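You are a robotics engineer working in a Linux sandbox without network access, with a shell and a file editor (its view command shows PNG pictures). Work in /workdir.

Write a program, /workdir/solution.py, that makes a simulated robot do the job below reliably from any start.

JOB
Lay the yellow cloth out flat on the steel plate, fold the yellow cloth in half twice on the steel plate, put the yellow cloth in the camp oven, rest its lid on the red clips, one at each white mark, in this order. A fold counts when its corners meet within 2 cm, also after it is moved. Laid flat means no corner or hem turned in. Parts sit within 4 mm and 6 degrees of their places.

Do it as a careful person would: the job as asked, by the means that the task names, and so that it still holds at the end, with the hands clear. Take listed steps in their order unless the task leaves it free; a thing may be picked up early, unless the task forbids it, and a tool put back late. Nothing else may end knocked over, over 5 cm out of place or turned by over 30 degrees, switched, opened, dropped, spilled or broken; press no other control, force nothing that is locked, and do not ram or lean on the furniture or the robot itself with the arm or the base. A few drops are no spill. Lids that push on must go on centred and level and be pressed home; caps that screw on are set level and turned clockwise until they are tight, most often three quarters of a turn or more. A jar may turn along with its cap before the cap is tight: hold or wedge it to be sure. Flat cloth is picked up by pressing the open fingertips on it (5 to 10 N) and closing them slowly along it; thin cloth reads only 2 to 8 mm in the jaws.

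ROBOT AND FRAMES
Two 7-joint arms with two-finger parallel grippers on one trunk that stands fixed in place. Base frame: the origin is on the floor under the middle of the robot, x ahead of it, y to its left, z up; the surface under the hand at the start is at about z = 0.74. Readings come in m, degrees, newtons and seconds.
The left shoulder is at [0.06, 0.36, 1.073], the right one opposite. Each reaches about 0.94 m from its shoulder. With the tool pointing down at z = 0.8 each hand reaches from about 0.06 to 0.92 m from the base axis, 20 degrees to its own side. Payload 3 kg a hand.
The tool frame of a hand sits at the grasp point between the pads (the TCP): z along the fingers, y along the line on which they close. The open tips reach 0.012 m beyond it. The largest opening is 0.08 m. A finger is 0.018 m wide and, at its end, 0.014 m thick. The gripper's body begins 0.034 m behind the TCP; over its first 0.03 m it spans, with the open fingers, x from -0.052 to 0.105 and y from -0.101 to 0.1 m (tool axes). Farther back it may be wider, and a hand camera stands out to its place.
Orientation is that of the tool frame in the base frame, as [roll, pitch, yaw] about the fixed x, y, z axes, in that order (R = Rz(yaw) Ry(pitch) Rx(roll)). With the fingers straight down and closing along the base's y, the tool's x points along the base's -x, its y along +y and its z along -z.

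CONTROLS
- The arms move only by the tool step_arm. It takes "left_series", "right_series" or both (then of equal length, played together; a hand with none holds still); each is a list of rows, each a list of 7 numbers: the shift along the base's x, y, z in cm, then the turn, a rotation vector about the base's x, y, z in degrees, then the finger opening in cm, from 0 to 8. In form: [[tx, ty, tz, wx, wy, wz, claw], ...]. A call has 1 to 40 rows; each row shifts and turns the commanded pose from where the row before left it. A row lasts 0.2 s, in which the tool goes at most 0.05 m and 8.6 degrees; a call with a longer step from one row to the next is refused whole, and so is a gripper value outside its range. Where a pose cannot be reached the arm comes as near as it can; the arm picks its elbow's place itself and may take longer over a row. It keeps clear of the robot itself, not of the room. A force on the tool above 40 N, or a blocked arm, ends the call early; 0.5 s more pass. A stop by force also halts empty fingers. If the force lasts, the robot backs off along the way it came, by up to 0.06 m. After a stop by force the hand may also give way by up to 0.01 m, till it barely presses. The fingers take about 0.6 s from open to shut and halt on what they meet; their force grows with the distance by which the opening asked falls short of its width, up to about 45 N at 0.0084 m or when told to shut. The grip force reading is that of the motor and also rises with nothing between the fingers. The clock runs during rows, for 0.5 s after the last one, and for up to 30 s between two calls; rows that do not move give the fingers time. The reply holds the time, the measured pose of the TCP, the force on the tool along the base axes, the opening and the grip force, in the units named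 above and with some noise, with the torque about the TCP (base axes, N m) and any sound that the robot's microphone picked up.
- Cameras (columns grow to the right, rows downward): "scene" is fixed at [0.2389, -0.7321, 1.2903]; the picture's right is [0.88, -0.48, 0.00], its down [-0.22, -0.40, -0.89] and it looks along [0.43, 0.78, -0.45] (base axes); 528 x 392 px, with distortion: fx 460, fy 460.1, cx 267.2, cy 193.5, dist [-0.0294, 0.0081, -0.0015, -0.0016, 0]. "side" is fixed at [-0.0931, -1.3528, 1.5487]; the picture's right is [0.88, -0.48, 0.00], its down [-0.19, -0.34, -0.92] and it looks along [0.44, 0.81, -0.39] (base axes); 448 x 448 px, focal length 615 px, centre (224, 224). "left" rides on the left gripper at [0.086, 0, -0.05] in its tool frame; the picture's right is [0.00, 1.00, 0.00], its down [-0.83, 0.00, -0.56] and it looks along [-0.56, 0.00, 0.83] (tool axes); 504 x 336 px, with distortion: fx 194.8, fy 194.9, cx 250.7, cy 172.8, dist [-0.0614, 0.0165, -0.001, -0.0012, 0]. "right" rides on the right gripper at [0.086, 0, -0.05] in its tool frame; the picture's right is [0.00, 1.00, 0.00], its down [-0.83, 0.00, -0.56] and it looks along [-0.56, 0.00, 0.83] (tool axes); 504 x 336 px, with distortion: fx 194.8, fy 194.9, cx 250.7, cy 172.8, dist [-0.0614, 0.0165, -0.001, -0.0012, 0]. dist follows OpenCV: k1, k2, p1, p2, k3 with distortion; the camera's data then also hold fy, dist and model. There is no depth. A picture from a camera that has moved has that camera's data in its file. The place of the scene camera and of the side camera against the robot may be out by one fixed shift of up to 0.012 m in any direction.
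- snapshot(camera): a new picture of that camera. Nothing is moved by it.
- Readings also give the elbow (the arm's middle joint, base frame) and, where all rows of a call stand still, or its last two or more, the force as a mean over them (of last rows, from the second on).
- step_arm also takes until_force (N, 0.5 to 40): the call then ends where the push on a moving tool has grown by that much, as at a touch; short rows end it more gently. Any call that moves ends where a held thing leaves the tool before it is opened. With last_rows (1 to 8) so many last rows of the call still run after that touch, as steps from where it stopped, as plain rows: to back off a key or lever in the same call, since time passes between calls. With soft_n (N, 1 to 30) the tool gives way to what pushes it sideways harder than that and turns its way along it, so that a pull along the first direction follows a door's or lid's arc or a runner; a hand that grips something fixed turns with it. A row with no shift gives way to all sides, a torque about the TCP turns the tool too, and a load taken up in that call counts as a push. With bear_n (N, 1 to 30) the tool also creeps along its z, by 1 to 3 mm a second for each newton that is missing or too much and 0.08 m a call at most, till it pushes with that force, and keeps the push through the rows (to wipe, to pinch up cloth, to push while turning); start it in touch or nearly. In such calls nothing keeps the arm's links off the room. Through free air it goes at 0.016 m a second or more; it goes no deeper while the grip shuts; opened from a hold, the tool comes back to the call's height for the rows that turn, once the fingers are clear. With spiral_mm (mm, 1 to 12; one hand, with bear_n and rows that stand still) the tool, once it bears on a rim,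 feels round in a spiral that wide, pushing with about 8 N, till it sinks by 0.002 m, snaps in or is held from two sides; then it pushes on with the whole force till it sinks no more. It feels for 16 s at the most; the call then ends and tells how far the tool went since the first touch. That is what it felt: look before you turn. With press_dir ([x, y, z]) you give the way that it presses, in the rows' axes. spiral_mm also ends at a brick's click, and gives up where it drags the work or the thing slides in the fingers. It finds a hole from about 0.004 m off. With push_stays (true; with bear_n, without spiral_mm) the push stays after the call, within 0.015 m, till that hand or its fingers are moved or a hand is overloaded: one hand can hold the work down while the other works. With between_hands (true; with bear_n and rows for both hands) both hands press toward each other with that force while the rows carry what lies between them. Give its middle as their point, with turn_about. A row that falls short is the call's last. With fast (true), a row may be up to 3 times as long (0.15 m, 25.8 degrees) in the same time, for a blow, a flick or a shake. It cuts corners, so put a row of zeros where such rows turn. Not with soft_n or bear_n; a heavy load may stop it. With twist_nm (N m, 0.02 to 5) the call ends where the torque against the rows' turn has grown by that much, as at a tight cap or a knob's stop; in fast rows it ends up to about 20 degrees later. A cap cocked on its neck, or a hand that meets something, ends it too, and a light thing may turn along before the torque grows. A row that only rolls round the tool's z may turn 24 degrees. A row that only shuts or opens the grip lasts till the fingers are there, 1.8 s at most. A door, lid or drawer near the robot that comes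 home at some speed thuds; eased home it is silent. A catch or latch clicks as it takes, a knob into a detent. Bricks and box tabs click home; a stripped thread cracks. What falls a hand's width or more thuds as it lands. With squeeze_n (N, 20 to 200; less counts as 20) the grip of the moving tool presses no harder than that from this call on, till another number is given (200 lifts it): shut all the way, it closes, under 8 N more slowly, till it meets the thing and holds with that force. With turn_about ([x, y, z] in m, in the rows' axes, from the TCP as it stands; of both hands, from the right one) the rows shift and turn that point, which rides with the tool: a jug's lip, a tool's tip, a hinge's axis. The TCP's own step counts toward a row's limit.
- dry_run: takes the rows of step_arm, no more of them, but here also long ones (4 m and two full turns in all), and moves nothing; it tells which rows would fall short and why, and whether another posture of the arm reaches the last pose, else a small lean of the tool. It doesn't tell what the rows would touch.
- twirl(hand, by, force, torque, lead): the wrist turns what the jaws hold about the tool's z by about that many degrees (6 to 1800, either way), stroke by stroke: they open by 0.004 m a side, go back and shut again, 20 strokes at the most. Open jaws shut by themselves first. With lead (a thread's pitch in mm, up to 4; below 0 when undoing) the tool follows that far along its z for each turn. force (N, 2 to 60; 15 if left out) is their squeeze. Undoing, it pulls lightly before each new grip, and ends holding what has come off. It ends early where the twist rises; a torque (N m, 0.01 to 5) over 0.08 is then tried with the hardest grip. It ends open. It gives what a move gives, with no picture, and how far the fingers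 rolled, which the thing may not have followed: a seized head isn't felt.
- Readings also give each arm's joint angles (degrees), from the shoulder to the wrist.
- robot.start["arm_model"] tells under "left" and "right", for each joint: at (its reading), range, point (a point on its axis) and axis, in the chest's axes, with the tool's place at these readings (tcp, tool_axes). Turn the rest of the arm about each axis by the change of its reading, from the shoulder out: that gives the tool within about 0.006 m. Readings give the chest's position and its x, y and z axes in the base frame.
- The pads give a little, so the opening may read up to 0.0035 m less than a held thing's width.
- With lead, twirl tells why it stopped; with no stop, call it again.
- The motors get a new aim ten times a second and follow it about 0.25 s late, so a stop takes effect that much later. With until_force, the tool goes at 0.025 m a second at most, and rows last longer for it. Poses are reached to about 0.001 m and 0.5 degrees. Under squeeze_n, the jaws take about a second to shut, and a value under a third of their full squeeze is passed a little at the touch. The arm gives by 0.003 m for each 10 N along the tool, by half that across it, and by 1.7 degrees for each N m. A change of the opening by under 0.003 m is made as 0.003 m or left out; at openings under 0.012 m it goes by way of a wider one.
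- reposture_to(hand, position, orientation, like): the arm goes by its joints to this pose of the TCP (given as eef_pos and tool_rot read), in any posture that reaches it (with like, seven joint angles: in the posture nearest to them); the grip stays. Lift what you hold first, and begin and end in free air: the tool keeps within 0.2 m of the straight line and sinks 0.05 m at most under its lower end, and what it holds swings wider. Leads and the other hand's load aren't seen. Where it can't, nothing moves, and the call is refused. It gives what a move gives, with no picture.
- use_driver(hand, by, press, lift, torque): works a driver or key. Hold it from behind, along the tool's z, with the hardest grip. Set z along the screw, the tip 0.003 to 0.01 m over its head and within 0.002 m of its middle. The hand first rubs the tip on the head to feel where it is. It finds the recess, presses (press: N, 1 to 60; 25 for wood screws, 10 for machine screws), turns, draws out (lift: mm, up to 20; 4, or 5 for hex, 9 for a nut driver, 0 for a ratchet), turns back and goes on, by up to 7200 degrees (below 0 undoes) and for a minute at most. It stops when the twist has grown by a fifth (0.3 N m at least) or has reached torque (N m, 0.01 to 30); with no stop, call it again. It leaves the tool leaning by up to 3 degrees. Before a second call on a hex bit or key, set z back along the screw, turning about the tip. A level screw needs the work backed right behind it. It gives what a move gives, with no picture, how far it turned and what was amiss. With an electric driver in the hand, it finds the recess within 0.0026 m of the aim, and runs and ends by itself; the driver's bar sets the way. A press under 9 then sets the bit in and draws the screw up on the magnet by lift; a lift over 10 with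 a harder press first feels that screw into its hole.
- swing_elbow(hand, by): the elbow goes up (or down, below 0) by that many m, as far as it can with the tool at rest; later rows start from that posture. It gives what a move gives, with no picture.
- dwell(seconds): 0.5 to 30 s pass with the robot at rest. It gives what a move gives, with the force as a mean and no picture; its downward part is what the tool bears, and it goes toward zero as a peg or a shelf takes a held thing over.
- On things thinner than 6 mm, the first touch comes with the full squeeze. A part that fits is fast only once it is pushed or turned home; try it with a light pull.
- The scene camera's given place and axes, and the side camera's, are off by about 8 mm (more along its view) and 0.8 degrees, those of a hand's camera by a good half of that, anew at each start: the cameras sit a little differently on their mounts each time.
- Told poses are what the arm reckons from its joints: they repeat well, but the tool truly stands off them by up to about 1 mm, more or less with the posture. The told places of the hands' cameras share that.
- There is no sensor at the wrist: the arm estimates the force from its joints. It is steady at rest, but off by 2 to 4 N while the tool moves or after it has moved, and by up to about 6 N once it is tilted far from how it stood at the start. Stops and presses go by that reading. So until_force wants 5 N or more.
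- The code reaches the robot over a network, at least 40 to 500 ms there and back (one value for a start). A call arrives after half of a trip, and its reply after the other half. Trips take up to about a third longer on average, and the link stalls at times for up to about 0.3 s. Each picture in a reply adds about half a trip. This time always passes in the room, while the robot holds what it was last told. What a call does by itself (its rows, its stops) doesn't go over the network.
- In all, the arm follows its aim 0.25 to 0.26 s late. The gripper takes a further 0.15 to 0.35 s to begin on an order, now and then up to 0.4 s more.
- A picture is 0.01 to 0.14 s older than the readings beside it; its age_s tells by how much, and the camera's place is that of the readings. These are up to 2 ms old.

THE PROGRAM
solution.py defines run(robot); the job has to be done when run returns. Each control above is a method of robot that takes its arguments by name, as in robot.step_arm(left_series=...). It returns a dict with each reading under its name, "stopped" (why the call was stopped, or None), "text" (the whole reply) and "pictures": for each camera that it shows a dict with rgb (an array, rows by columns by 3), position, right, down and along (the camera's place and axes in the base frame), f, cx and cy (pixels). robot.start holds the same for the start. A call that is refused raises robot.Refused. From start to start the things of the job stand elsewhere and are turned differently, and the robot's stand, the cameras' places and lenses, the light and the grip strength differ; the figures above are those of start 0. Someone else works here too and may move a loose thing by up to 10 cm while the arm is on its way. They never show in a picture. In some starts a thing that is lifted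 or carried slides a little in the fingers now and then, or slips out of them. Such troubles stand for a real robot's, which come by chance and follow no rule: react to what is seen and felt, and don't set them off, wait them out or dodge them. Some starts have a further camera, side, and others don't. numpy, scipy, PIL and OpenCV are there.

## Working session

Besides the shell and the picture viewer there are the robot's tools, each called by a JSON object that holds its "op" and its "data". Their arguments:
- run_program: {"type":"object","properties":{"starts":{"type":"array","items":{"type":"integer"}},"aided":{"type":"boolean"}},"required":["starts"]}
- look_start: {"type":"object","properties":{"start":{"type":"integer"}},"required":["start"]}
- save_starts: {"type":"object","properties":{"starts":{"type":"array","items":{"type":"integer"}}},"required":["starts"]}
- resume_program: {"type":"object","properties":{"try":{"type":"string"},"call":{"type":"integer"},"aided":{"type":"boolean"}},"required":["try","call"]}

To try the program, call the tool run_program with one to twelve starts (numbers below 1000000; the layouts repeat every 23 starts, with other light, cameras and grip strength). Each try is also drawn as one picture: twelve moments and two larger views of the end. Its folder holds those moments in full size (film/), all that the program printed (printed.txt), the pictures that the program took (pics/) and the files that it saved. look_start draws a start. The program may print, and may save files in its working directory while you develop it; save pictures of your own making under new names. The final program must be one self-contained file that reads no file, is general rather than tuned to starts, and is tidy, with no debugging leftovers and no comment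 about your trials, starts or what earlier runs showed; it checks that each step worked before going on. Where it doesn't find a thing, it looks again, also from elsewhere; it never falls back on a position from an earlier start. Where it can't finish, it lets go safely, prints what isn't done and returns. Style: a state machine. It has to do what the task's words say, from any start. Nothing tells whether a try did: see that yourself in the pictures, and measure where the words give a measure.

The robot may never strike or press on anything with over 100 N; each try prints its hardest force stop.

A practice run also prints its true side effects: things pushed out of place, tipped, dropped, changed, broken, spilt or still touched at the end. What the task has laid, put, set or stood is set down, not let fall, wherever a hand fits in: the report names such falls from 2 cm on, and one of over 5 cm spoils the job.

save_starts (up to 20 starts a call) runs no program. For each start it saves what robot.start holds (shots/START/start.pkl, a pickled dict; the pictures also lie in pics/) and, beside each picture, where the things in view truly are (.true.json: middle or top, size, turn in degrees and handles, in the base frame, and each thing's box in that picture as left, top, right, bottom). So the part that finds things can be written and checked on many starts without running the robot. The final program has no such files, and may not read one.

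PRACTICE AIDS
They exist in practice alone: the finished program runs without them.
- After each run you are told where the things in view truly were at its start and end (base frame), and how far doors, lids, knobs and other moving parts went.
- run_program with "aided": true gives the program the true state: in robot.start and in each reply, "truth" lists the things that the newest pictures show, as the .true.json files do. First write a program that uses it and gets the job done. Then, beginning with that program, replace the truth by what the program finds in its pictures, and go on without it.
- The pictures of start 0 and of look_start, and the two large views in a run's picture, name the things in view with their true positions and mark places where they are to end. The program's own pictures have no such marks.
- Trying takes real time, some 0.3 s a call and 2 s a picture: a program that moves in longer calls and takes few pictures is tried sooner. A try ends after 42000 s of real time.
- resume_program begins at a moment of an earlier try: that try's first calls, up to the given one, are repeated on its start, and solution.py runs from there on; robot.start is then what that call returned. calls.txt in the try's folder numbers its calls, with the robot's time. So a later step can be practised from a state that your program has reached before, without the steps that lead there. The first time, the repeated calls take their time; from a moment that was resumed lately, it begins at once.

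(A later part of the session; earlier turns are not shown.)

```bash
cd /workdir/dev; cat src/80_job.py; cat tail0.py; cat exp26.py; cat mk.sh
```

```text
# ---------------------------------------------------------------- the job

# Poses (x, y, z, yaw, lean) from which each hand looks over the table, with its camera turned to several sides
SURVEY = {'left': [(0.66, 0.40, 1.00, 0, -10), (0.70, 0.12, 0.96, 0, -20), (0.72, 0.10, 0.92, -90, 0), (0.74, 0.24, 0.97, -179, -20)],
          'right': [(0.66, -0.22, 1.00, 0, -10), (0.68, 0.03, 0.96, 0, -10), (0.70, 0.05, 0.92, 90, 0), (0.66, -0.02, 0.97, 179, -25)]}
# Places (u, v) beside the plate over which a hand searches its own half of the table
VANTAGES = ((0.08, 0.35), (-0.05, 0.47), (0.12, 0.15), (-0.08, 0.2), (0.0, 0.0))
HANDY = 0.755                   # the oven's distance from the right shoulder at which all of its rim is in easy reach
FLAT_HOME = (-0.012, 0.03)      # the flat cloth's place on the plate
IRON_HOME = (-0.052, 0.055)     # and where the left hand reaches all of its corners
TURNTABLE = (-0.04, 0.045)      # and where it can be turned right round
STEPS = ('lay the cloth out flat', 'fold it once', 'fold it again', 'put it in the oven', 'set the clips', 'rest the lid on them')
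# How often a state may be entered, if not the usual number of times
USUAL_LIMIT = 10
LIMITS = dict(survey=3, find_things=6, inspect=90, spread=50, smooth=30, hang=15, check_corners=20, iron=15,
              offer=20, check_clips=30, take_clip=12, set_clip=14)
MOST_KNOCKS = 6                 # unforeseen stops by force after which the job is given up


class Job:
    """The state machine. Each state is a method that does one thing and returns the next state."""

    def __init__(self, robot):
        self.arms = Arms(robot)
        self.plate = self.laundry = self.fitter = self.views = None
        self.done = 0               # how many of the STEPS
        self.visits = Counter()
        self.cloth = self.box = self.cloth_place = self.stack_v = None
        self.last_lay = None        # how the cloth came to lie: 'drawn', 'out', 'smoothed', 'curled' or 'folded'
        self.misses = self.slides = self.draws = 0
        self.raised, self.ironed = [], Counter()
        self.oven = self.oven_start = self.rail = self.lid_place = None
        self.grip = self.mark = None

    def run(self):
        state = self.survey
        while state and self.visits[state.__name__] < LIMITS.get(state.__name__, USUAL_LIMIT) and self.arms.knocks < MOST_KNOCKS:
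            self.visits[state.__name__] += 1
            try:
                TAG[0] = state.__name__
                state = state()
            except Trouble as trouble:
                LOGFAIL(state)
                print(f'{state.__name__}: {trouble}')
                state = self.recovery(state)
        self.finish()

    def recovery(self, state):
        """The state from which to go on after trouble in this one."""
        if self.laundry is None:
            return self.survey
        if state == self.find_things:
            return state
        if self.done < 4:
            self.laundry.put_down()
            return self.offer if state == self.stow and self.visits['stow'] % 3 else self.inspect
        if self.done < 5:
            return self.check_clips
        return self.rescue_lid

    def finish(self):
        if self.laundry:
            with suppress(Trouble):
                if self.done < 4:
                    self.laundry.put_down()
                self.arms.rise(HANDS, self.plate.z + 0.19)
                self.arms.move({hand: self.laundry.aside(hand) for hand in HANDS})
        print('Not done: ' + ', '.join(STEPS[self.done:]) if self.done < len(STEPS) else 'The job is done.')

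    # ---- finding things

    def tour(self):
        """Views of the table from both hands."""
        arms, views = self.arms, {hand: [] for hand in HANDS}
        arms.rise(HANDS, SURFACE_Z + 0.15)
        park = {hand: Pose(np.array([0.55, 0.05 + 0.3 * SIDE[hand], 1.0]), tool(0), 8) for hand in HANDS}
        (arms.travel if self.plate else arms.move)(park)
        for hand in HANDS[::-1]:
            for x, y, z, yaw, lean in SURVEY[hand]:
                arms.move({hand: Pose((x, y, z), tool(yaw, lean))}, {hand: Pose()})
                views[hand].append(arms.look(hand))
            arms.move({hand: park[hand]})
        return views

    def search(self, see, hands, last):
        """What see(hand, place) finds at its last known place, or else from one vantage after another."""
        tries = [] if last is None else [(min(hands, key=lambda hand: length(last - SHOULDER[hand])), last)]
        for hand, place in tries + [(hand, self.plate.point(u, v * SIDE[hand])) for hand in hands for u, v in VANTAGES]:
            other = HANDS[hand == 'left']
            if length(self.arms.tcp(other) - self.laundry.aside(other).place) > 0.03:
                self.arms.rise((other,), self.plate.z + 0.19)
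                self.arms.move({other: self.laundry.aside(other)})
            with suppress(Trouble):
                return see(hand, place)
        raise Trouble('it is not to be found')

    def see_oven(self, back=0.055):
        last = self.oven
        self.oven, view = self.search(lambda _, place: self.fitter.see_oven(place, last and last.yaw, back), ('right',), last and last.centre)
        return view

    def spot_cloth(self, views):
        sights = []
        for view in views['left'] + views['right']:
            with suppress(Trouble):
                sights.append(Cloth(view, self.plate.point(0.08, 0), 0.62, self.plate))
        if not sights:
            raise Trouble('the cloth is not on the table')
        self.cloth_place = max(sights, key=lambda cloth: (cloth.whole, cloth.area)).centre

    def spot_rail(self, views):
        """Where the clips stand on their rail."""
        z = self.plate.z + RAIL_TOP + CLIP_BACK
        clips = max((find_clips(view, self.plate.centre, 0.6, z) for view in views['right']), key=len)
        clips = [clip for clip in clips if not self.oven or length(clip.place - self.oven.centre) > RIM + 0.03]
        if not clips:
            raise Trouble('no clip is in sight')
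        self.rail = np.median([clip.place for clip in clips], 0)
        return clips

    def survey(self):
        views = self.tour()
        self.arms.mounts, plate = calibrate(views, find_plate(views['left'] + views['right']))
        plate.brink = find_brink(views['left'] + views['right'], plate)
        self.plate, self.views = plate, views
        self.laundry, self.fitter = Laundry(self.arms, plate), Fitter(self.arms, plate)
        return self.find_things

    def find_things(self):
        views, self.views = self.views or self.tour(), None
        self.spot_cloth(views)
        self.see_oven()
        self.laundry.obstacles = [(self.oven.centre, RIM + 0.025)] + [(clip.place, 0.035) for clip in self.spot_rail(views)]
        return self.inspect

    # ---- the cloth

    def inspect(self):
        """Look at the cloth and choose what it needs next."""
        plate, laundry = self.plate, self.laundry
        try:
            self.cloth = laundry.see(self.cloth_place)
            if not self.cloth.whole:
                self.cloth = laundry.see(self.cloth.centre)
        except Unseen:
            return self.find_things
        self.box = box = self.cloth.box()
        on_plate = np.abs(plate.local(self.cloth.centre)).max() < plate.half.min() - 0.02
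        self.cloth_place = None if on_plate else self.cloth.centre
        LOGBOX(self)
        if self.done >= 2 and self.cloth.overhangs:
            return self.draw_in
        if self.done >= 2 and box.fits(CLOTH / 2 + 0.003, CLOTH / 2 + 0.003, 0.013, 0.013):
            self.done = 3
            return self.draw_oven if self.oven_start is None else self.offer
        if self.done in (1, 2) and box.size[0] < box.size[1] and box.fits(CLOTH, CLOTH / 2, 0.017, (0.016, 0.01, 0.01, 0.016)):
            self.done = 2
            home = length(box.centre - plate.point(*STRIP_HOME)) < 0.018 and -2.5 < box.yaw - plate.yaw < 7
            return self.fold_again if home else self.square_strip
        self.done, share = 0, self.cloth.area / CLOTH ** 2
        if not on_plate:
            return self.hang
        if self.last_lay != 'curled' and box.fits(CLOTH, CLOTH, 0.0125, 0.025):
            home = length(box.centre - plate.point(*FLAT_HOME)) < 0.02 and abs(wrap(box.yaw - plate.yaw, 90)) < 5
            return self.check_corners if home else self.smooth
        if self.last_lay == 'out' and share > 0.85:
            return self.smooth
        return self.unfold if self.last_lay in ('drawn', 'out') and share < 0.57 else self.spread

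    def hang(self):
        """Draw the cloth out by one point."""
        def fit(grip):
            u = self.plate.local(grip[0])[0]
            return length(grip[0] - SHOULDER['left']) < PLUMB_REACH and u > self.plate.brink + 0.03

        grips = sorted(self.cloth.single_grips(), key=fit, reverse=True)
        self.last_lay, self.slides, self.draws, self.misses = None, 0, 0, self.misses + 1
        self.laundry.hang_by_one(*grips[(self.misses - 1) % len(grips)])
        self.misses, self.cloth_place = 0, None
        return self.inspect

    def unfold(self):
        """Lift the top layer by its middle, so that a doubled cloth falls open."""
        self.last_lay, self.slides, self.draws = None, 0, 0
        OUT.append('unfold')
        self.laundry.hang_by_one(self.cloth.centre, unit(self.plate.yaw))
        return self.inspect

    def spread(self):
        """Take the best hem with both hands and spread the cloth from it; if need be, first slide that hem toward the robot.

        A flap that runs across the held hem stays as it is, so a whole hem is best; and a
        hem at the side is preferred where the near one has brought no gain.
        """
        laundry, cloth = self.laundry, self.cloth
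        stuck = not self.slides and (self.last_lay == 'smoothed' or self.draws >= 2)

        def askew(grips):
            return wrap(self.plate.yaw - 15 - grips.yaw)

        def worth(grips):
            return (grips.worth + 0.12 * grips.whole + 0.085 * (stuck and 50 < abs(askew(grips)) < 130)
                    + 0.03 * laundry.can_take(grips) - (0.0006 if self.slides else 0.00025) * abs(askew(grips)))

        grips = max((grips for grips in cloth.hem_grips() if self.slides < 4 or laundry.can_take(grips)), key=worth, default=None)
        if grips is None:
            return self.hang
        if not laundry.can_take(grips):
            way = laundry.way_to_take(cloth, grips) if abs(askew(grips)) < 65 else None
            shift, turn = way or (self.plate.point(*TURNTABLE) - cloth.centre, askew(grips))
            self.slides += 1
            OUT.append('s%.0f' % turn)
            laundry.slide(cloth.centre, cloth.centre + shift, turn)
            return self.inspect
        last, self.last_lay, self.slides, self.ironed = self.last_lay, None, 0, Counter()
        spacing = laundry.take_hem(grips)
        if last not in ('smoothed', 'curled') and spacing > (0.125 if last == 'drawn' else 0.155):
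            laundry.lay_out(spacing, grips.overhang(spacing))
            self.last_lay, self.draws = 'out', 0
        else:
            laundry.draw_over_edge(spacing, grips.overhang(spacing))
            self.last_lay, self.draws = 'drawn', self.draws + 1
        OUT.append(self.last_lay[0] + '%.0f' % (1000 * spacing))
        return self.inspect

    def smooth(self):
        """Slide the cloth to its place on the plate; going away from the robot, this also turns out what is tucked under."""
        plate, box = self.plate, self.box
        u = max(FLAT_HOME[0], plate.local(box.centre)[0] + 0.045) if self.last_lay == 'out' else FLAT_HOME[0]
        goal, turn = plate.point(u, FLAT_HOME[1]), wrap(plate.yaw - box.yaw, 90)
        lead = 0.025 * unit(heading(goal - box.centre))
        self.last_lay = 'smoothed'
        OUT.append('sm')
        self.laundry.slide(box.centre + lead, goal + spin(UP, turn)[:2, :2] @ lead, turn)
        return self.inspect

    def check_corners(self):
        """The cloth is flat if no corner stands up or is turned in."""
        heights, gaps = self.laundry.corner_heights(self.box), self.box.corner_gaps
        LOGEARS(self, heights, gaps)
        self.raised = [k for k in range(4) if (heights[k] > 0.009 or gaps[k] > 0.007) and not self.ironed[k]
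                       or heights[k] > 0.014 and self.ironed[k] < 2]
        if self.raised:
            return self.iron
        if heights.max() > 0.016 or gaps.max() > 0.0095:
            self.last_lay = 'curled'
            return self.spread
        self.done = 1
        return self.fold_once

    def iron(self):
        box = self.box
        if any(length(box.corner(k) - SHOULDER['left']) > 0.86 for k in self.raised):
            goal = self.plate.point(*IRON_HOME)
            self.laundry.slide(box.centre, goal, 0)
            box.centre = goal
        for k in self.raised:
            self.ironed[k] += 1
            self.laundry.iron(box.corner(k), box.diagonal(k))
        return self.inspect

    def fold_once(self):
        self.last_lay = 'folded'
        self.laundry.fold_square(self.box)
        return self.inspect

    def square_strip(self):
        """Slide the cloth, folded once, to where both hands get at it."""
        OUT.append('sq')
        self.laundry.slide(self.box.centre, self.plate.point(*STRIP_HOME), self.plate.yaw + 2 - self.box.yaw)
        return self.inspect

    def draw_in(self):
        """Slide the folded cloth away from the table's edge."""
        OUT.append('in')
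        self.laundry.slide(self.cloth.centre, self.cloth.centre + 0.05 * unit(self.plate.yaw), 0)
        return self.inspect

    def fold_again(self):
        self.laundry.fold_strip(self.box)
        return self.inspect

    def offer(self):
        """Push the folded cloth back till its open end stands out over the table's edge."""
        plate, depth = self.plate, self.box.size[0]
        overhang = 0.028 + 0.006 * (self.visits['stow'] % 3)
        cloth = self.cloth or self.laundry.see()
        self.cloth = None
        outline = plate.local(cloth.outline)
        self.stack_v = (outline[:, 1].min() + outline[:, 1].max()) / 2
        crease = np.percentile(outline[:, 0], 88) - BLUR
        if crease < plate.brink - overhang + depth + 0.006:
            return self.stow
        self.laundry.push_back(crease, self.stack_v, plate.brink - overhang + depth)
        return self.offer

    def stow(self):
        self.laundry.take_overhang(self.stack_v - 0.01)
        self.laundry.lay_in(self.oven)
        return self.check_stowed

    def check_stowed(self):
        view = self.see_oven(back=0)
        self.cloth = Cloth(view, self.oven.centre, 0.16, self.plate, self.plate.z + OVEN_FLOOR + 0.003)
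        self.box = self.cloth.box()
        LOGBOX(self)
        self.done = 4
        return self.check_clips

    # ---- the oven and the clips

    def draw_oven(self):
        """Draw the oven a little toward the right arm, if the far marks are not in easy reach."""
        self.see_oven()
        oven, arm = self.oven, self.oven.centre - SHOULDER['right']
        turn = np.clip(wrap(heading(arm) + 34 - oven.yaw, 72), -20, 0)
        shift = np.clip(max(length(arm) - HANDY, 0.1 * np.radians(-turn)), 0, max(0.04, length(arm) - HANDY - 0.02))
        self.oven_start = oven
        if shift > 0.008:
            self.fitter.draw_oven(oven, -shift * unit(heading(arm)), turn)
            self.oven = Oven(oven.centre - shift * unit(heading(arm)), oven.yaw + turn)
            self.see_oven()
        return self.inspect if self.done < 4 else self.check_clips

    def check_clips(self):
        """Look which marks still lack a clip, and choose the farthest."""
        view = self.see_oven()
        oven = self.oven
        seen = find_clips(view, oven.centre, RIM + 0.03, self.plate.z + RIM_TOP + CLIP_BACK)
        bare = [mark for mark in oven.marks if all(length(clip.place - ring(oven.centre, RIM, mark)) > 0.02 for clip in seen)]
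        if not bare:
            self.done = 5
            return self.fetch_lid
        self.mark = max(bare, key=lambda mark: unit(mark)[0])
        if self.arms.holds('right'):
            return self.set_clip
        return self.draw_oven if length(oven.centre - SHOULDER['right']) > HANDY + 0.035 else self.take_clip

    def take_clip(self):
        z = self.plate.z + RAIL_TOP

        def see(hand, place):
            view = self.fitter.look_down(hand, place, z + 0.175, opening=8)
            return self.spot_rail({hand: [view]})

        clips = self.search(see, ('right',), self.rail)
        clip = min(clips, key=lambda clip: clip.place[1])
        toward = wrap(clip.yaw + 90, 180)
        self.grip = self.fitter.take_clip(clip, z, toward)
        return self.check_clips

    def set_clip(self):
        fitter, seat, toward = self.fitter, self.plate.z + RIM_TOP, self.fitter.facing(self.oven, self.mark)
        place = fitter.see_mark(self.oven, self.mark)
        for _ in range(3):
            fitter.set_clip(place, seat, toward, self.grip)
            clip = fitter.see_clip(Clip(place, self.mark + 90, CLIP), seat + CLIP_BACK, toward)
            OUT[-1] += '/%.1f' % (1000 * length(clip.place - place))
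            if length(clip.place - place) < 0.003:
                return self.take_clip if self.visits['set_clip'] < 5 else self.check_clips
            self.grip = fitter.take_clip(clip, seat, toward)
        raise Trouble('the clip does not stay at its mark')

    # ---- the lid

    def handover(self):
        """A free place on the plate that both hands reach."""
        def cost(place):
            crowding = max(0.0, RIM + LID + 0.04 - length(place - self.oven.centre))
            return 10 * crowding + 10 * max(0.0, length(place - SHOULDER['right']) - PLUMB_REACH + 0.01) + length(place - self.plate.centre)

        return min((self.plate.point(u, v) for u, v in product(np.arange(-0.15, 0, 0.01), np.arange(-0.03, 0.12, 0.01))), key=cost)

    def fetch_lid(self):
        """Bring the lid within reach of the right hand."""
        fitter, z = self.fitter, self.plate.z
        lid = self.search(lambda hand, place: fitter.see_lid(hand, place, z), HANDS, self.lid_place)
        self.lid_place, goal = lid.centre, self.handover()
        if length(lid.centre - SHOULDER['right']) < PLUMB_REACH + 0.005:
            return self.rest_lid
        if length(lid.centre - SHOULDER['left']) > PLUMB_REACH + 0.005:
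            self.lid_place = next(p for p in np.linspace(lid.centre, goal, 50) if length(p - SHOULDER['left']) < PLUMB_REACH - 0.008)
            fitter.draw_lid(lid, self.lid_place)
            return self.fetch_lid
        self.move_lid('left', lid, Lid(goal, self.plate.yaw + 90, z))
        return self.rest_lid

    def move_lid(self, hand, lid, goal):
        try:
            self.fitter.take_lid(hand, lid)
            short = self.fitter.carry_lid(hand, goal)
            OUT.append('dz%.0f' % (1000 * short))
            if abs(short) > 0.0045:
                raise Trouble('the lid does not come down on its seat')
        finally:
            self.lid_place = self.arms.tcp(hand)[:2]
        self.fitter.leave_lid(hand)

    def rest_lid(self):
        self.see_oven(back=0)
        lid = self.fitter.see_lid('right', self.lid_place, self.plate.z)
        if length(lid.centre - SHOULDER['right']) > PLUMB_REACH + 0.005:
            return self.fetch_lid
        self.move_lid('right', lid, Lid(self.oven.centre, self.oven.yaw, self.plate.z + LID_SEAT))
        return self.check_lid

    def check_lid(self):
        seat = Lid(self.oven.centre, self.oven.yaw, self.plate.z + LID_SEAT)
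        lid = self.fitter.see_lid('right', seat.centre, seat.z)
        LOGLID(self, lid, seat)
        if length(lid.centre - seat.centre) > 0.003 or abs(wrap(lid.yaw - seat.yaw, 180)) > 4:
            self.move_lid('right', lid, seat)
            return self.check_lid
        self.done = 6
        return None

    def rescue_lid(self):
        """After trouble with the lid: set it down on the plate, wherever it is, and check the clips again."""
        arms, fitter, z = self.arms, self.fitter, self.plate.z
        free = Lid(self.handover(), self.plate.yaw + 90, z)
        for hand in HANDS:
            if arms.holds(hand):
                fitter.carry_lid(hand, free)
                fitter.leave_lid(hand)
                self.lid_place = free.centre
        arms.work(HANDS, [5, 5])
        arms.rise(HANDS, z + 0.19)
        if self.lid_place is not None and length(self.lid_place - self.oven.centre) < RIM / 2:
            self.move_lid('right', fitter.see_lid('right', self.lid_place, z + LID_SEAT + 0.004), free)
        self.done = 4
        return self.check_clips


def run(robot):
    Job(robot).run()

# ---- dev
import pickle, os, traceback
LOG=open('log.txt','w')
import builtins
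def log(*a): builtins.print(*a,file=LOG,flush=True)
def f3(v): return '('+' '.join('%.0f'%(x*1000) for x in v)+')'
def tcloth(truth):
    c=[t for t in truth or [] if t['name']=='yellow cloth']
    return (''.join(f3(p) for p in c[0]['own_corners'])+' %s %s'%(c[0]['lies_open'],c[0]['top_z'])) if c else ''
N=[0]; TAG=['']
def _look(self,hand):
    o=self.robot.snapshot(camera=hand); N[0]+=1
    pickle.dump(dict(pictures=o['pictures'],state={k:v for k,v in self.state.items() if k!='pictures'},truth=o.get('truth',[]),mount=self.mounts[hand],tag=TAG[0],plate=vars(PL[0]) if PL else None),open('v%03d.pkl'%N[0],'wb'))
    self.truth=o.get('truth',[])
    log('look',N[0],TAG[0],hand,self.state['t'],tcloth(o.get('truth')))
    v=View(o['pictures'][hand],self.tcp(hand),self.axes(hand),self.width(hand),self.mounts[hand],self.table[hand]); self.table[hand]=v.table; return v
Arms.look=_look
PL=[]
_li=Laundry.__init__
def _linit(self,arms,plate,*a): _li(self,arms,plate,*a); PL[:]=[plate]; log('plate',plate)
Laundry.__init__=_linit
_play=Arms.play
def _p(self,series,**o):
    try: return _play(self,series,**o)
    finally:
        s=self.state; log(' ',s['t'],*[h[0]+f3(s[h+'_eef_pos'])+' q%.0f/%.0f/%.0f y%.0f w%.1f F'%(*np.array(s[h+'_joint angles'])[[2,4,5]],attitude(h,self.axes(h))[2],1000*s[h+'_grip_width'])+f3(np.array(s[h+'_force'])/1000) for h in series],o or '',s['stopped'] or '',*[l for l in s['text'].split('\n') if 'reach' in l or 'sound' in l.lower()])
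Arms.play=_p
def variant(robot):
    import re
    m=re.search(r'start(\d+)',os.getcwd()); log(os.getcwd())
    return int(m.group(1)) if m else int(abs(robot.start['right_eef_pos'][0])*1e4+abs(robot.start['left_eef_pos'][1])*1e4)
def restore(robot,path):
    job=Job(robot); import glob
    for f in sorted(glob.glob('/workdir/runs/%s/v*.pkl'%path)):
        o=pickle.load(open(f,'rb'))
        if o['plate']: job.plate=Plate(**o['plate']); job.arms.mounts[list(o['pictures'])[0]]=o['mount']
    if 'left_eef_pos' not in robot.start: job.arms.state=robot.dwell(seconds=0.5)
    job.laundry=Laundry(job.arms,job.plate); return job
def scene(robot,name):
    cv2.imwrite(name+'.png',robot.snapshot(camera='scene')['pictures']['scene']['rgb'][:,:,::-1])
def handpic(robot,h,name):
    cv2.imwrite(name+'.png',robot.snapshot(camera=h)['pictures'][h]['rgb'][:,:,::-1])
def pop():
    ls=open('/workdir/dev/queue.txt').read().split('\n'); open('/workdir/dev/queue.txt','w').write('\n'.join(ls[1:])); log('VAR',ls[0]); return eval(ls[0])
def true(job,name): return [t for t in job.arms.truth if t['name']==name][0]
def errs(job,n):
    try: T=np.array(true(job,'yellow cloth')['own_corners'])
    except IndexError: return '?'
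    D=np.sort(np.linalg.norm(T[:,None]-T[None],axis=2),1)
    return '[%s]'%' '.join('%.0f'%(1000*d) for d in (np.unique(D[:,1]) if n==1 else [D.max()]))

OUT=[]
def LOGRIM(*a): log('rim',*[x if isinstance(x,str) else round(float(x),4) for x in a])
def LOGCLIP(F,c):
    t=min([t for t in F.arms.truth if t['name']=='rim clip'] or [None],key=lambda t:t and length(t['centre'][:2]-c.place))
    if t: log('clip',np.round(1000*(c.place-t['centre'][:2]),1),'%.1f'%wrap(c.yaw-t['yaw'],180),np.round(1000*c.size,1))
def LOGMARK(F,p,m):
    for o in [t for t in F.arms.truth if t['name']=='camp oven']:
        c=np.array(o['centre'][:2]); m=o['yaw']+72*round((m-o['yaw'])/72); d=p-ring(c,RIM,m); log('mark %.0f r%.1f t%.1f'%(wrap(m),1000*d@unit(m),1000*d@unit(m+90)))
def clipstate(job):
    o=true(job,'camp oven'); out=[]
    for t in job.arms.truth:
        if t['name']=='rim clip' and t['centre'][2]>0.775:
            d=np.array(t['centre'][:2])-o['centre'][:2]; a=wrap(heading(d)-o['yaw'],72)
            out.append([1000*(length(d)-RIM),1000*RIM*np.radians(a),1000*t['centre'][2]-827,wrap(t['yaw']-90-heading(d),180)])
    return '%d clips r%.0f t%.0f z%.0f a%.0f'%(len(out),*np.abs(out).max(0))
def LOGFAIL(state): log(traceback.format_exc()); OUT.append('!'+state.__name__)
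def LOGBOX(job):
    b=job.box; log(b); a=job.cloth.area/CLOTH**2
    if job.done>=2 and a<0.35: OUT.append('%s%s%s'%('OV' if TAG[0]=='check_stowed' else 'F2',errs(job,2),VAR.get('w','')))
    elif job.done>=1 and a<0.6: OUT.append('F1'+errs(job,1)+VAR.get('w',''))
    else: OUT.append('%.2f'%a)
def LOGLID(job,lid,seat):
    try: t=true(job,'camp oven lid'); o=true(job,'camp oven'); OUT.append('lid'+f3(np.subtract(t['centre'],o['centre']))+'%.0f/%.0f'%(wrap(t['yaw']-o['yaw'],180),t['tilt']))
    except IndexError: OUT.append('lid'+f3(lid.centre-seat.centre))
def LOGEARS(job,h,g):
    try:
        T=np.array(true(job,'yellow cloth')['own_corners']); b=job.box
        T=np.array([T[np.argmin(np.linalg.norm(T[:,:2]-b.corner(k),axis=1))]-at(b.corner(k),0.741) for k in range(4)])
        log('ears',f3(h),'gaps',f3(g),'true z',f3(T[:,2]),'d',f3(np.linalg.norm(T,axis=1))); OUT.append('E'+f3(np.linalg.norm(T,axis=1)))
    except IndexError: OUT.append('E?')
NP=[0]
def PIC(L,tag):
    a=L.arms
    if tag=='pinch': VAR['w']='%.1f/%.1f'%tuple(1000*a.width(h) for h in HANDS); log('STEP pinch',VAR['w'])
    elif VAR.get('pic'):
        log('STEP',tag,tcloth(a.robot.snapshot(camera='scene').get('truth')))
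def corners(job): return np.array(true(job,'yellow cloth')['own_corners'])
_print=print
def print(*a): log(*a); OUT.append('') if 0 else None
def run(robot):
    k=variant(robot); job=Job(robot)
    try: job.run()
    except Exception: log(traceback.format_exc()); OUT.append('CRASH')
    log('OUT',*OUT); _print('done',job.done)
#!/bin/bash
cd /workdir/dev; cat src/*.py "$@" > ../solution.py; python3 -m py_compile ../solution.py && rm -rf ../__pycache__
```

```bash
cd /workdir/dev; cat src/40_cloth.py src/75_fitter.py
```

```text
# ---------------------------------------------------------------- the cloth

CLOTH = 0.273                   # side of the square cloth
CHECK = CLOTH / 10              # period of its gingham
GRIP_DEPTH = 0.026              # how far inside a hem the TCP is set down for a pinch
BLUR = 0.003                    # how far the outline seen lies outside the true one
CLOSEST = 0.086                 # least spacing of the two hands


@dataclass
class Hem:
    """A straight piece of hem that lies open; the cloth is on the left of the way from start to end."""
    start: np.ndarray
    end: np.ndarray
    shade: int                  # 1 where the outermost stripe is yellow, -1 where it is white
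    leg_at_start: float = 0.0   # length of the hem that it meets in a corner, if any
    leg_at_end: float = 0.0

    @property
    def span(self):
        return length(self.end - self.start)

    @property
    def along(self):
        return (self.end - self.start) / self.span

    @property
    def inward(self):
        return np.array([-self.along[1], self.along[0]])


@dataclass
class Grips:
    """Two pinch points on one hem, the left one first when the hem faces the robot."""
    points: list
    margins: np.ndarray         # from each to the end of what is seen of the hem
    corners: np.ndarray         # whether that end is a corner of the cloth
    worth: float                # their spacing, less what had to be given up in safe distance

    @property
    def yaw(self):
        return heading(self.points[0] - self.points[1]) - 90

    @property
    def spacing(self):
        return length(self.points[0] - self.points[1])

    @property
    def middle(self):
        return (self.points[0] + self.points[1]) / 2

    @property
    def whole(self):
        return self.spacing + self.margins.sum() > CLOTH - 0.012

    def moved(self, pivot, shift, turn):
        points = [pivot + shift + spin(UP, turn)[:2, :2] @ (point - pivot) for point in self.points]
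        return Grips(points, self.margins, self.corners, self.worth)

    def overhang(self, spacing):
        """How far the middle of the whole hem lies to the left of the middle between the hands."""
        hidden = CLOTH - spacing - self.margins.sum()
        return (self.margins[0] - self.margins[1] + hidden * (int(self.corners[1]) - int(self.corners[0]))) / 2


@dataclass
class Box:
    """The rectangle that the outline follows; sides and corners count from the far one, leftward."""
    centre: np.ndarray
    yaw: float
    size: np.ndarray            # along yaw and across it
    side_gaps: np.ndarray       # how far the outline strays from each side
    corner_gaps: np.ndarray     # how far it keeps from each corner

    def fits(self, long, short, play, corner_play):
        """Whether the outline is a rectangle with these sides."""
        return (np.abs(np.sort(self.size) - (short, long)).max() < 0.012
                and (self.side_gaps < play).all() and (self.corner_gaps < corner_play).all())

    def diagonal(self, k):
        """The way out over a corner."""
        return unit(self.yaw + 45 + 90 * k)

    def corner(self, k):
        signs = np.array([(1, 1), (-1, 1), (-1, -1), (1, -1)][k])
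        return self.centre + (signs * self.size / 2) @ np.array([unit(self.yaw), unit(self.yaw + 90)])


class Cloth:
    """The cloth as one view shows it: its outline and the hems along that outline."""

    def __init__(self, view, centre, reach, plate, z=None):
        self.plan = Plan(view, centre, reach, (z or plate.z) + 0.001, 0.001)
        colours = cv2.GaussianBlur(self.plan.colours, (0, 0), 0.8)
        self.warm = np.nan_to_num(colours[..., WARM])
        not_red = colours[..., GREEN] > -0.3
        yellow = cv2.morphologyEx(np.uint8((self.warm > 0.78) & not_red), cv2.MORPH_OPEN, disc(1))
        on_table = plate.local(self.plan.xy)[..., 0] > plate.brink + 0.007
        mask = np.uint8((self.warm > 0.1) & not_red & on_table) & cv2.dilate(yellow, disc(25))
        mask = cv2.morphologyEx(cv2.morphologyEx(mask, cv2.MORPH_OPEN, disc(2)), cv2.MORPH_CLOSE, disc(10))
        labels, _ = ndimage.label(mask)
        counts = np.bincount(labels[yellow > 0], minlength=2)[1:]
        if counts.max() < 600:
            raise Unseen('the cloth is not in sight')
        self.mask = ndimage.binary_fill_holes(labels == 1 + np.argmax(counts))
        blind = np.pad(np.isnan(colours[..., WARM]), 1, constant_values=True)
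        self.whole = not (cv2.dilate(np.uint8(blind), disc(3))[1:-1, 1:-1] & self.mask).any()
        self.overhangs = plate.local(self.plan.xy[self.mask])[:, 0].min() < plate.brink + 0.009
        self.area = self.mask.sum() * self.plan.step ** 2
        self.centre = self.plan.xy[self.mask].mean(0)
        contour = max(cv2.findContours(np.uint8(self.mask), cv2.RETR_EXTERNAL, cv2.CHAIN_APPROX_NONE)[0], key=len)
        self.outline = self.plan.points(contour[::1 if cv2.contourArea(contour, oriented=True) > 0 else -1, 0])

    def box(self):
        (x, y), size, yaw = cv2.minAreaRect(np.float32(1000 * self.outline))
        size = np.array(size[::1 if abs(wrap(yaw, 180)) <= 45 else -1]) / 1000
        centre, yaw = np.array([x, y]) / 1000, wrap(yaw, 90)
        for _ in range(3):
            offsets, slopes, gaps = [], [], []
            for k in range(4):
                out, along = ((self.outline - centre) @ unit(yaw + 90 * (k + j)) for j in (0, 1))
                side = (out > 0) & (np.abs(along) < size[1 - k % 2] / 2 - 0.022)
                if side.sum() < 10:
                    return Box(centre, yaw, size, np.ones(4), np.ones(4))
                out, along = out[side], along[side]
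                offsets.append(np.percentile(out, 65))
                gaps.append(np.abs(out - offsets[-1]).max())
                slopes.append((np.polyfit(along, out, 1)[0], np.ptp(along) ** 2 / (np.std(out) + 0.001)))
            offsets, slopes = np.array(offsets), np.array(slopes)
            centre = centre + (offsets[:2] - offsets[2:]) / 2 @ np.array([unit(yaw), unit(yaw + 90)])
            size = offsets[:2] + offsets[2:]
            yaw -= np.degrees(np.average(slopes[:, 0], weights=slopes[:, 1]))
        box = Box(centre, yaw, size - 2 * BLUR, np.array(gaps), None)
        box.corner_gaps = np.array([0 if self.covers(box.corner(k)) else np.linalg.norm(self.outline - box.corner(k), axis=1).min()
                                    for k in range(4)])
        return box

    def _straight_stretches(self):
        """Evenly spaced points along each nearly straight stretch of the outline, and the way inward from it."""
        smooth = np.float32(1000 * ndimage.gaussian_filter1d(self.outline, 2.5, axis=0, mode='wrap'))
        bends = sorted(np.argmin(np.abs(smooth - p).sum(1)) for p in cv2.approxPolyDP(smooth, 3.5, True))
        for first, last in zip(bends, bends[1:] + [bends[0] + len(smooth)]):
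            points = np.take(self.outline, np.arange(first, last + 1), axis=0, mode='wrap')
            if length(points[-1] - points[0]) > 0.02:
                middle, along = fit_line(points)
                along *= np.sign(along @ (points[-1] - points[0]))
                inward = np.array([-along[1], along[0]])
                ticks = np.arange((points[0] - middle) @ along, (points[-1] - middle) @ along, 0.001)
                bow = np.polyfit((points - middle) @ along, (points - middle) @ inward, 2 if len(ticks) > 80 else 1)
                yield middle + ticks[:, None] * along + np.polyval(bow, ticks)[:, None] * inward, inward

    def hems(self, checks=2):
        """Hems, in order round the outline: behind them so many checks run parallel, beginning with a whole stripe."""
        depths = 0.004 + np.arange(27 * checks) * CHECK / 27
        pieces = []
        for line, inward in self._straight_stretches():
            warm = self.plan.read(self.warm, line[:, None] + depths[:, None] * inward)
            waves = (warm * np.exp(-2j * np.pi * (depths / CHECK - 0.25))).reshape(-1, checks, 27).mean(2)
            waves = ndimage.uniform_filter1d(waves, 27, axis=0, mode='reflect')
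            runs = []
            for shade, blur in ((1, 0.0026), (-1, 0.0013)):
                depth = blur - np.angle(shade * waves * np.exp(2j * np.pi * blur / CHECK)) * CHECK / (2 * np.pi)
                good = ((np.abs(depth - blur) < 0.0033) & (np.abs(waves) > 0.06)).all(1)
                for run, in ndimage.find_objects(ndimage.label(good)[0]):
                    if run.stop - run.start >= 18:
                        ends = line[[run.start, run.stop - 1]] + depth[run, 0].mean() * inward
                        runs.append((run.start, Hem(ends[0], ends[1], shade)))
            pieces += [hem for _, hem in sorted(runs, key=lambda run: run[0])]
        return join_hems(pieces)

    def covers(self, point):
        return self.plan.read(self.mask, np.array([point]))[0] > 0.5

    def single_grips(self):
        """Pinch points for one hand, each with the way inward: near corners first, then on hems, then on the bare outline."""
        def worth(hem):
            leg = max(hem.leg_at_start, hem.leg_at_end)
            return hem.span + 0.2 * (leg > 0) + 0.5 * leg

        for hem in sorted(self.hems(1), key=worth, reverse=True):
            along = 0.04 if hem.leg_at_start else hem.span - 0.04 if hem.leg_at_end else hem.span / 2
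            yield hem.start + along * hem.along + GRIP_DEPTH * hem.inward, hem.inward
        for point in self.outline[::len(self.outline) // 6]:
            inward = unit(heading(self.centre - point))
            yield point + GRIP_DEPTH * inward, inward

    def hem_grips(self):
        """For each hem, pleated or not, that is open far enough: where two hands can pinch one layer of it."""
        hems = self.hems()
        for k, first in enumerate(hems):
            last = None
            for hem in hems[k:] + hems[:k]:
                if last and not (hem.shade == last.shade and length(hem.start - last.end) < 0.07
                                 and abs(wrap(heading(hem.along) - heading(first.along))) < 30):
                    break
                last = hem
                span, legs = length(last.end - first.start), np.array([first.leg_at_start, last.leg_at_end])
                corners = (legs > 0.06) & ((legs == legs.max()) | (span > CLOTH - 0.02))
                ends = ((first.start, first.along, first.inward), (last.end, -last.along, last.inward))
                wanted, least = np.array([(0.04, 0.033) if corner else
                                          (0.016, 0.012) if self.covers(end - 0.025 * along + 0.012 * inward) else
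                                          (0.032, 0.025) for corner, (end, along, inward) in zip(corners, ends)]).T
                share = max(0.0, (CLOSEST + wanted.sum() - span) / (wanted - least).sum())
                if share <= 1:
                    margins = wanted + share * (least - wanted)
                    points = [end + m * along + GRIP_DEPTH * inward for m, (end, along, inward) in zip(margins, ends)]
                    yield Grips(points, margins, corners, span - wanted.sum())


def join_hems(hems):
    """Join pieces that are in line with each other, and mark the corners where two hems meet."""
    def meeting(a, b):
        return length(b.start - a.end), wrap(heading(b.along) - heading(a.along))

    k = 0
    while len(hems) > 1 and k < len(hems):
        a, b = hems[k - 1], hems[k]
        gap, turn = meeting(a, b)
        if gap < 0.035 and abs(turn) < 16 and a.shade == b.shade and abs((b.start - a.end) @ a.inward) < 0.007:
            a.end = b.end
            del hems[k]
        else:
            k += 1
    for a, b in zip(hems, hems[1:] + hems[:1]):
        gap, turn = meeting(a, b)
        if gap < 0.045 and abs(turn - 90) < 18:
            a.end = b.start = crossing(a.start, a.along, b.start, b.along)
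            a.leg_at_end, b.leg_at_start = b.span, a.span
    return [hem for hem in hems if hem.span > 0.025]


# ---------------------------------------------------------------- handling the oven, the clips and the lid

CAMERA = np.array([0.086, 0.0, -0.05])      # a hand camera's place in its tool frame
CLOSE_UP = 0.125                # the camera's height over a clip or its place
OVERVIEW = 0.24                 # and over the oven or the lid


def leaning(toward):
    """Fingers swung toward a heading, which adds reach and points the camera straight down."""
    return tool(toward + 180, -30)


class Fitter:
    """What the hands do to the oven, the clips and the lid.

    A part and its place are looked at from like poses, so that the camera's errors cancel.
    """

    def __init__(self, arms, plate):
        self.arms, self.z = arms, plate.z

    def look_down(self, hand, xy, z, toward=0.0, opening=None):
        """The view from a camera at this place, or as near to it as the arm reaches."""
        arm, axes = xy - SHOULDER[hand], leaning(toward)
        place = at(SHOULDER[hand] + arm * min(1.0, (0.89 if z < self.z + 0.24 else 0.84) / length(arm)), z) - axes @ CAMERA
        shift = place - self.arms.tcp(hand)
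        if length(shift[:2]) > 0.15 or abs(shift[2]) > 0.07 or np.trace(axes.T @ self.arms.axes(hand)) < 2.9:
            above = {hand: Pose(at(place, max(place[2], self.z + 0.17)), axes, opening)}
            if cramped(hand, place, axes):
                self.arms.wing(hand, leaning(-SIDE[hand]), opening)
                self.arms.move(above)
            else:
                self.arms.travel(above)
        self.arms.arrive({hand: Pose(place, axes, opening)})
        return self.arms.look(hand)

    def see_round(self, hand, around, radius, z, back=0.0):
        """A view of a round edge from above its middle, or from so far back; and where that middle is."""
        for _ in range(3):
            view = self.look_down(hand, around - [back, 0], z + OVERVIEW, opening=None if self.arms.holds(hand) else 8)
            around, last = vote_circle(view, around, 0.16, radius, z), around
            if length(around - last) < 0.025:
                break
        return view, around

    def see_oven(self, around, yaw=None, back=0.055):
        """The oven, and the view in which it was found."""
        view, around = self.see_round('right', around, RIM - WALL / 2, self.z + RIM_TOP, back)
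        return find_oven(view, around, self.z, yaw), view

    def see_lid(self, hand, around, z):
        return find_lid(*self.see_round(hand, around, LID - WALL, z + LID_EDGE), z)

    def draw_oven(self, oven, shift, turn):
        """Pinch the oven's wall and draw it along; taken beside the line of pull, it turns by itself."""
        arms, side = self.arms, heading(shift) - np.degrees(np.arcsin(np.clip(0.06 * np.radians(turn) / length(shift), -0.7, 0.7)))

        def way(share, height, opening=None):
            angle = side + share * turn
            return {'right': Pose(at(ring(oven.centre + share * shift, RIM, angle), self.z + RIM_TOP + height), tool(angle - 90), opening)}

        arms.travel(way(0, 0.07, 3))
        arms.arrive(way(0, 0.025))
        if arms.move(way(0, 0.001), step=0.004, until_force=10):
            raise Trouble('the fingers met the rim of the oven')
        arms.work(('right',), [0, 0])
        if not 0.002 < arms.width('right') < 0.01:
            raise Trouble('the wall of the oven is not in the fingers')
        arms.move(way(1, 0.001), step=0.004, turn=2)
        arms.work(('right',), [3, 3])
        arms.rise(('right',), self.z + RIM_TOP + 0.06)

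    def clip_grip(self, xy, toward, z):
        """The pose whose fingertips stand on a rail or rim of height z, at the two ends of a clip at xy."""
        axes = leaning(toward)
        return Pose(at(xy - 0.0025 * unit(toward), z) - TIP * axes[:, 2], axes)

    def see_clip(self, clip, top, toward):
        """A clip from straight above, followed if it is no longer where it was."""
        for _ in range(4):
            view = self.look_down('right', clip.place, top + CLOSE_UP, toward, 3.2)
            seen = find_clips(view, clip.place, 0.13, top)
            if not seen:
                break
            clip = seen[0]
            if length(clip.place - view.place[:2]) < 0.008:
                return find_clips(view, clip.place, 0.018, top)[0]
        raise Trouble('the clip is not in sight')

    def take_clip(self, clip, seat, toward):
        """Lift a clip by its ends off a rail or rim; returns how far ahead of and above the intended grip it is held."""
        arms = self.arms
        clip = self.see_clip(clip, seat + CLIP_BACK, toward)
        LOGCLIP(self, clip)
        if np.abs(clip.size - CLIP).max() > 0.003:
            raise Trouble('a clip does not stand upright')
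        toward += wrap(clip.yaw + 90 - toward, 180)
        arms.move({'right': self.clip_grip(clip.place, toward, seat + 0.03)})
        arms.arrive({'right': self.clip_grip(clip.place, toward, seat + 0.009)}, within=0.0006, step=0.02)
        if arms.move({'right': Pose(arms.tcp('right') - 0.0078 * UP)}, step=0.003, until_force=12):
            raise Trouble('the fingers met the clip too soon')
        arms.work(('right',), [0, 0, 0])
        self.check_clip()
        grip = arms.tcp('right') - self.clip_grip(clip.place, toward, seat).place
        arms.move({'right': Pose(arms.tcp('right') + 0.03 * UP)}, step=0.006)
        self.check_clip()
        return grip[:2] @ unit(toward), grip[2]

    def check_clip(self):
        if abs(self.arms.width('right') - CLIP[0] + 0.001) > 0.003:
            raise Slipped('the clip is not in the fingers')

    def facing(self, oven, mark):
        """The heading, inward or outward, that the right hand leans to at a mark."""
        reach = heading(ring(oven.centre, RIM, mark) - SHOULDER['right']) - 25
        return reach + wrap(mark - reach, 180)

    def see_mark(self, oven, mark):
        seat = self.z + RIM_TOP
        view = self.look_down('right', ring(oven.centre, RIM - 0.014, mark), seat + CLIP_BACK + CLOSE_UP, self.facing(oven, mark))
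        place = spot_mark(view, ring(oven.centre, RIM - WALL / 2, mark), mark, seat)
        LOGMARK(self, place, mark)
        return place

    def set_clip(self, place, seat, toward, grip):
        """Lower the held clip onto a rim or rail, feeling for its slot, and let go once it is borne."""
        arms = self.arms
        for offset in (0, 0.8, -0.8, 1.6, -1.6, 2.4, -2.4, 3.2, -3.2):
            self.check_clip()
            aim = self.clip_grip(place + (grip[0] + offset / 1000) * unit(toward), toward, seat + grip[1])
            arms.arrive({'right': Pose(aim.place + 0.022 * UP, aim.axes)}, within=0.0005, step=0.02)
            borne = arms.move({'right': Pose(arms.tcp('right') - 0.031 * UP)}, step=0.003, until_force=8)
            short = arms.tcp('right')[2] - aim.place[2]
            if borne and abs(short) < 0.006:
                break
            arms.move({'right': Pose(at(arms.tcp('right'), aim.place[2] + 0.024))}, step=0.01)
            if short < 0:
                raise Trouble('there is no rim under the clip')
        else:
            raise Trouble('the clip does not go over the rim')
        OUT.append('%.0f' % (offset * 10))
        arms.work(('right',), [3.2, 3.2])
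        arms.move({'right': Pose(arms.tcp('right') + 0.03 * UP)}, step=0.012)

    def draw_lid(self, lid, goal):
        """Hook the left fingertips behind the lid's raised edge and draw it along the table."""
        arms, way = self.arms, unit(heading(goal - lid.centre))
        axes = leaning(heading(lid.centre - SHOULDER['left']))

        def tips(xy, height):
            return {'left': Pose(at(xy, self.z + height) - TIP * axes[:, 2], axes, 0)}

        hook = lid.centre + (LID - 0.035) * way
        arms.travel(tips(hook, 0.1))
        arms.arrive(tips(hook, 0.04))
        if arms.move(tips(hook, LID_TOP + 0.0075), step=0.004, until_force=10):
            raise Trouble('the fingers met the lid too soon')
        arms.move(tips(goal + (LID - 0.015) * way, LID_TOP + 0.0075), step=0.008)
        arms.move(tips(goal + (LID - 0.025) * way, 0.03), tips(goal + (LID - 0.025) * way, 0.1), step=0.02)

    def lid_grip(self, hand, lid, height=0.0, opening=None):
        yaw = -90 * SIDE[hand] + wrap(lid.yaw + 90 * SIDE[hand], 180)
        return {hand: Pose(at(lid.centre, lid.z + HANDLE - 0.004 + height), tool(yaw), opening)}

    def take_lid(self, hand, lid):
        arms = self.arms
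        arms.travel(self.lid_grip(hand, lid, 0.07, 5))
        arms.arrive(self.lid_grip(hand, lid, 0.035), within=0.001)
        if arms.move(self.lid_grip(hand, lid), step=0.005, until_force=10):
            raise Trouble('the fingers met the lid too soon')
        arms.work((hand,), [0, 0, 0])
        self.check_lid(hand)

    def carry_lid(self, hand, goal):
        """Take the held lid to where the Lid goal says and lower it; returns how far above that it comes to rest."""
        arms, now, aim = self.arms, self.arms.tcp(hand), self.lid_grip(hand, goal, 0.013)[hand]
        yaw = attitude(hand, arms.axes(hand))[2]
        axes = tool(yaw + wrap(goal.yaw - yaw, 180))
        high = max(now[2], aim.place[2] - 0.013)
        high += 0.025 if high > self.z + LID_SEAT else 0.015
        arms.move({hand: Pose(at(now, high))}, step=0.008)
        arms.move({hand: Pose(at(aim.place, high), axes)}, step=0.02, turn=5)
        arms.arrive({hand: Pose(aim.place, axes)}, within=0.001, step=0.006)
        self.check_lid(hand)
        arms.move({hand: Pose(arms.tcp(hand) - 0.02 * UP)}, step=0.002, until_force=8)
        return arms.tcp(hand)[2] - aim.place[2] + 0.013

    def leave_lid(self, hand):
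        self.arms.work((hand,), [2, 3, 4, 5])
        self.arms.move({hand: Pose(self.arms.tcp(hand) + 0.06 * UP)}, step=0.02)

    def check_lid(self, hand):
        if not 0.008 < self.arms.width(hand) < 0.016:
            raise Slipped('the handle of the lid is not in the fingers')
```

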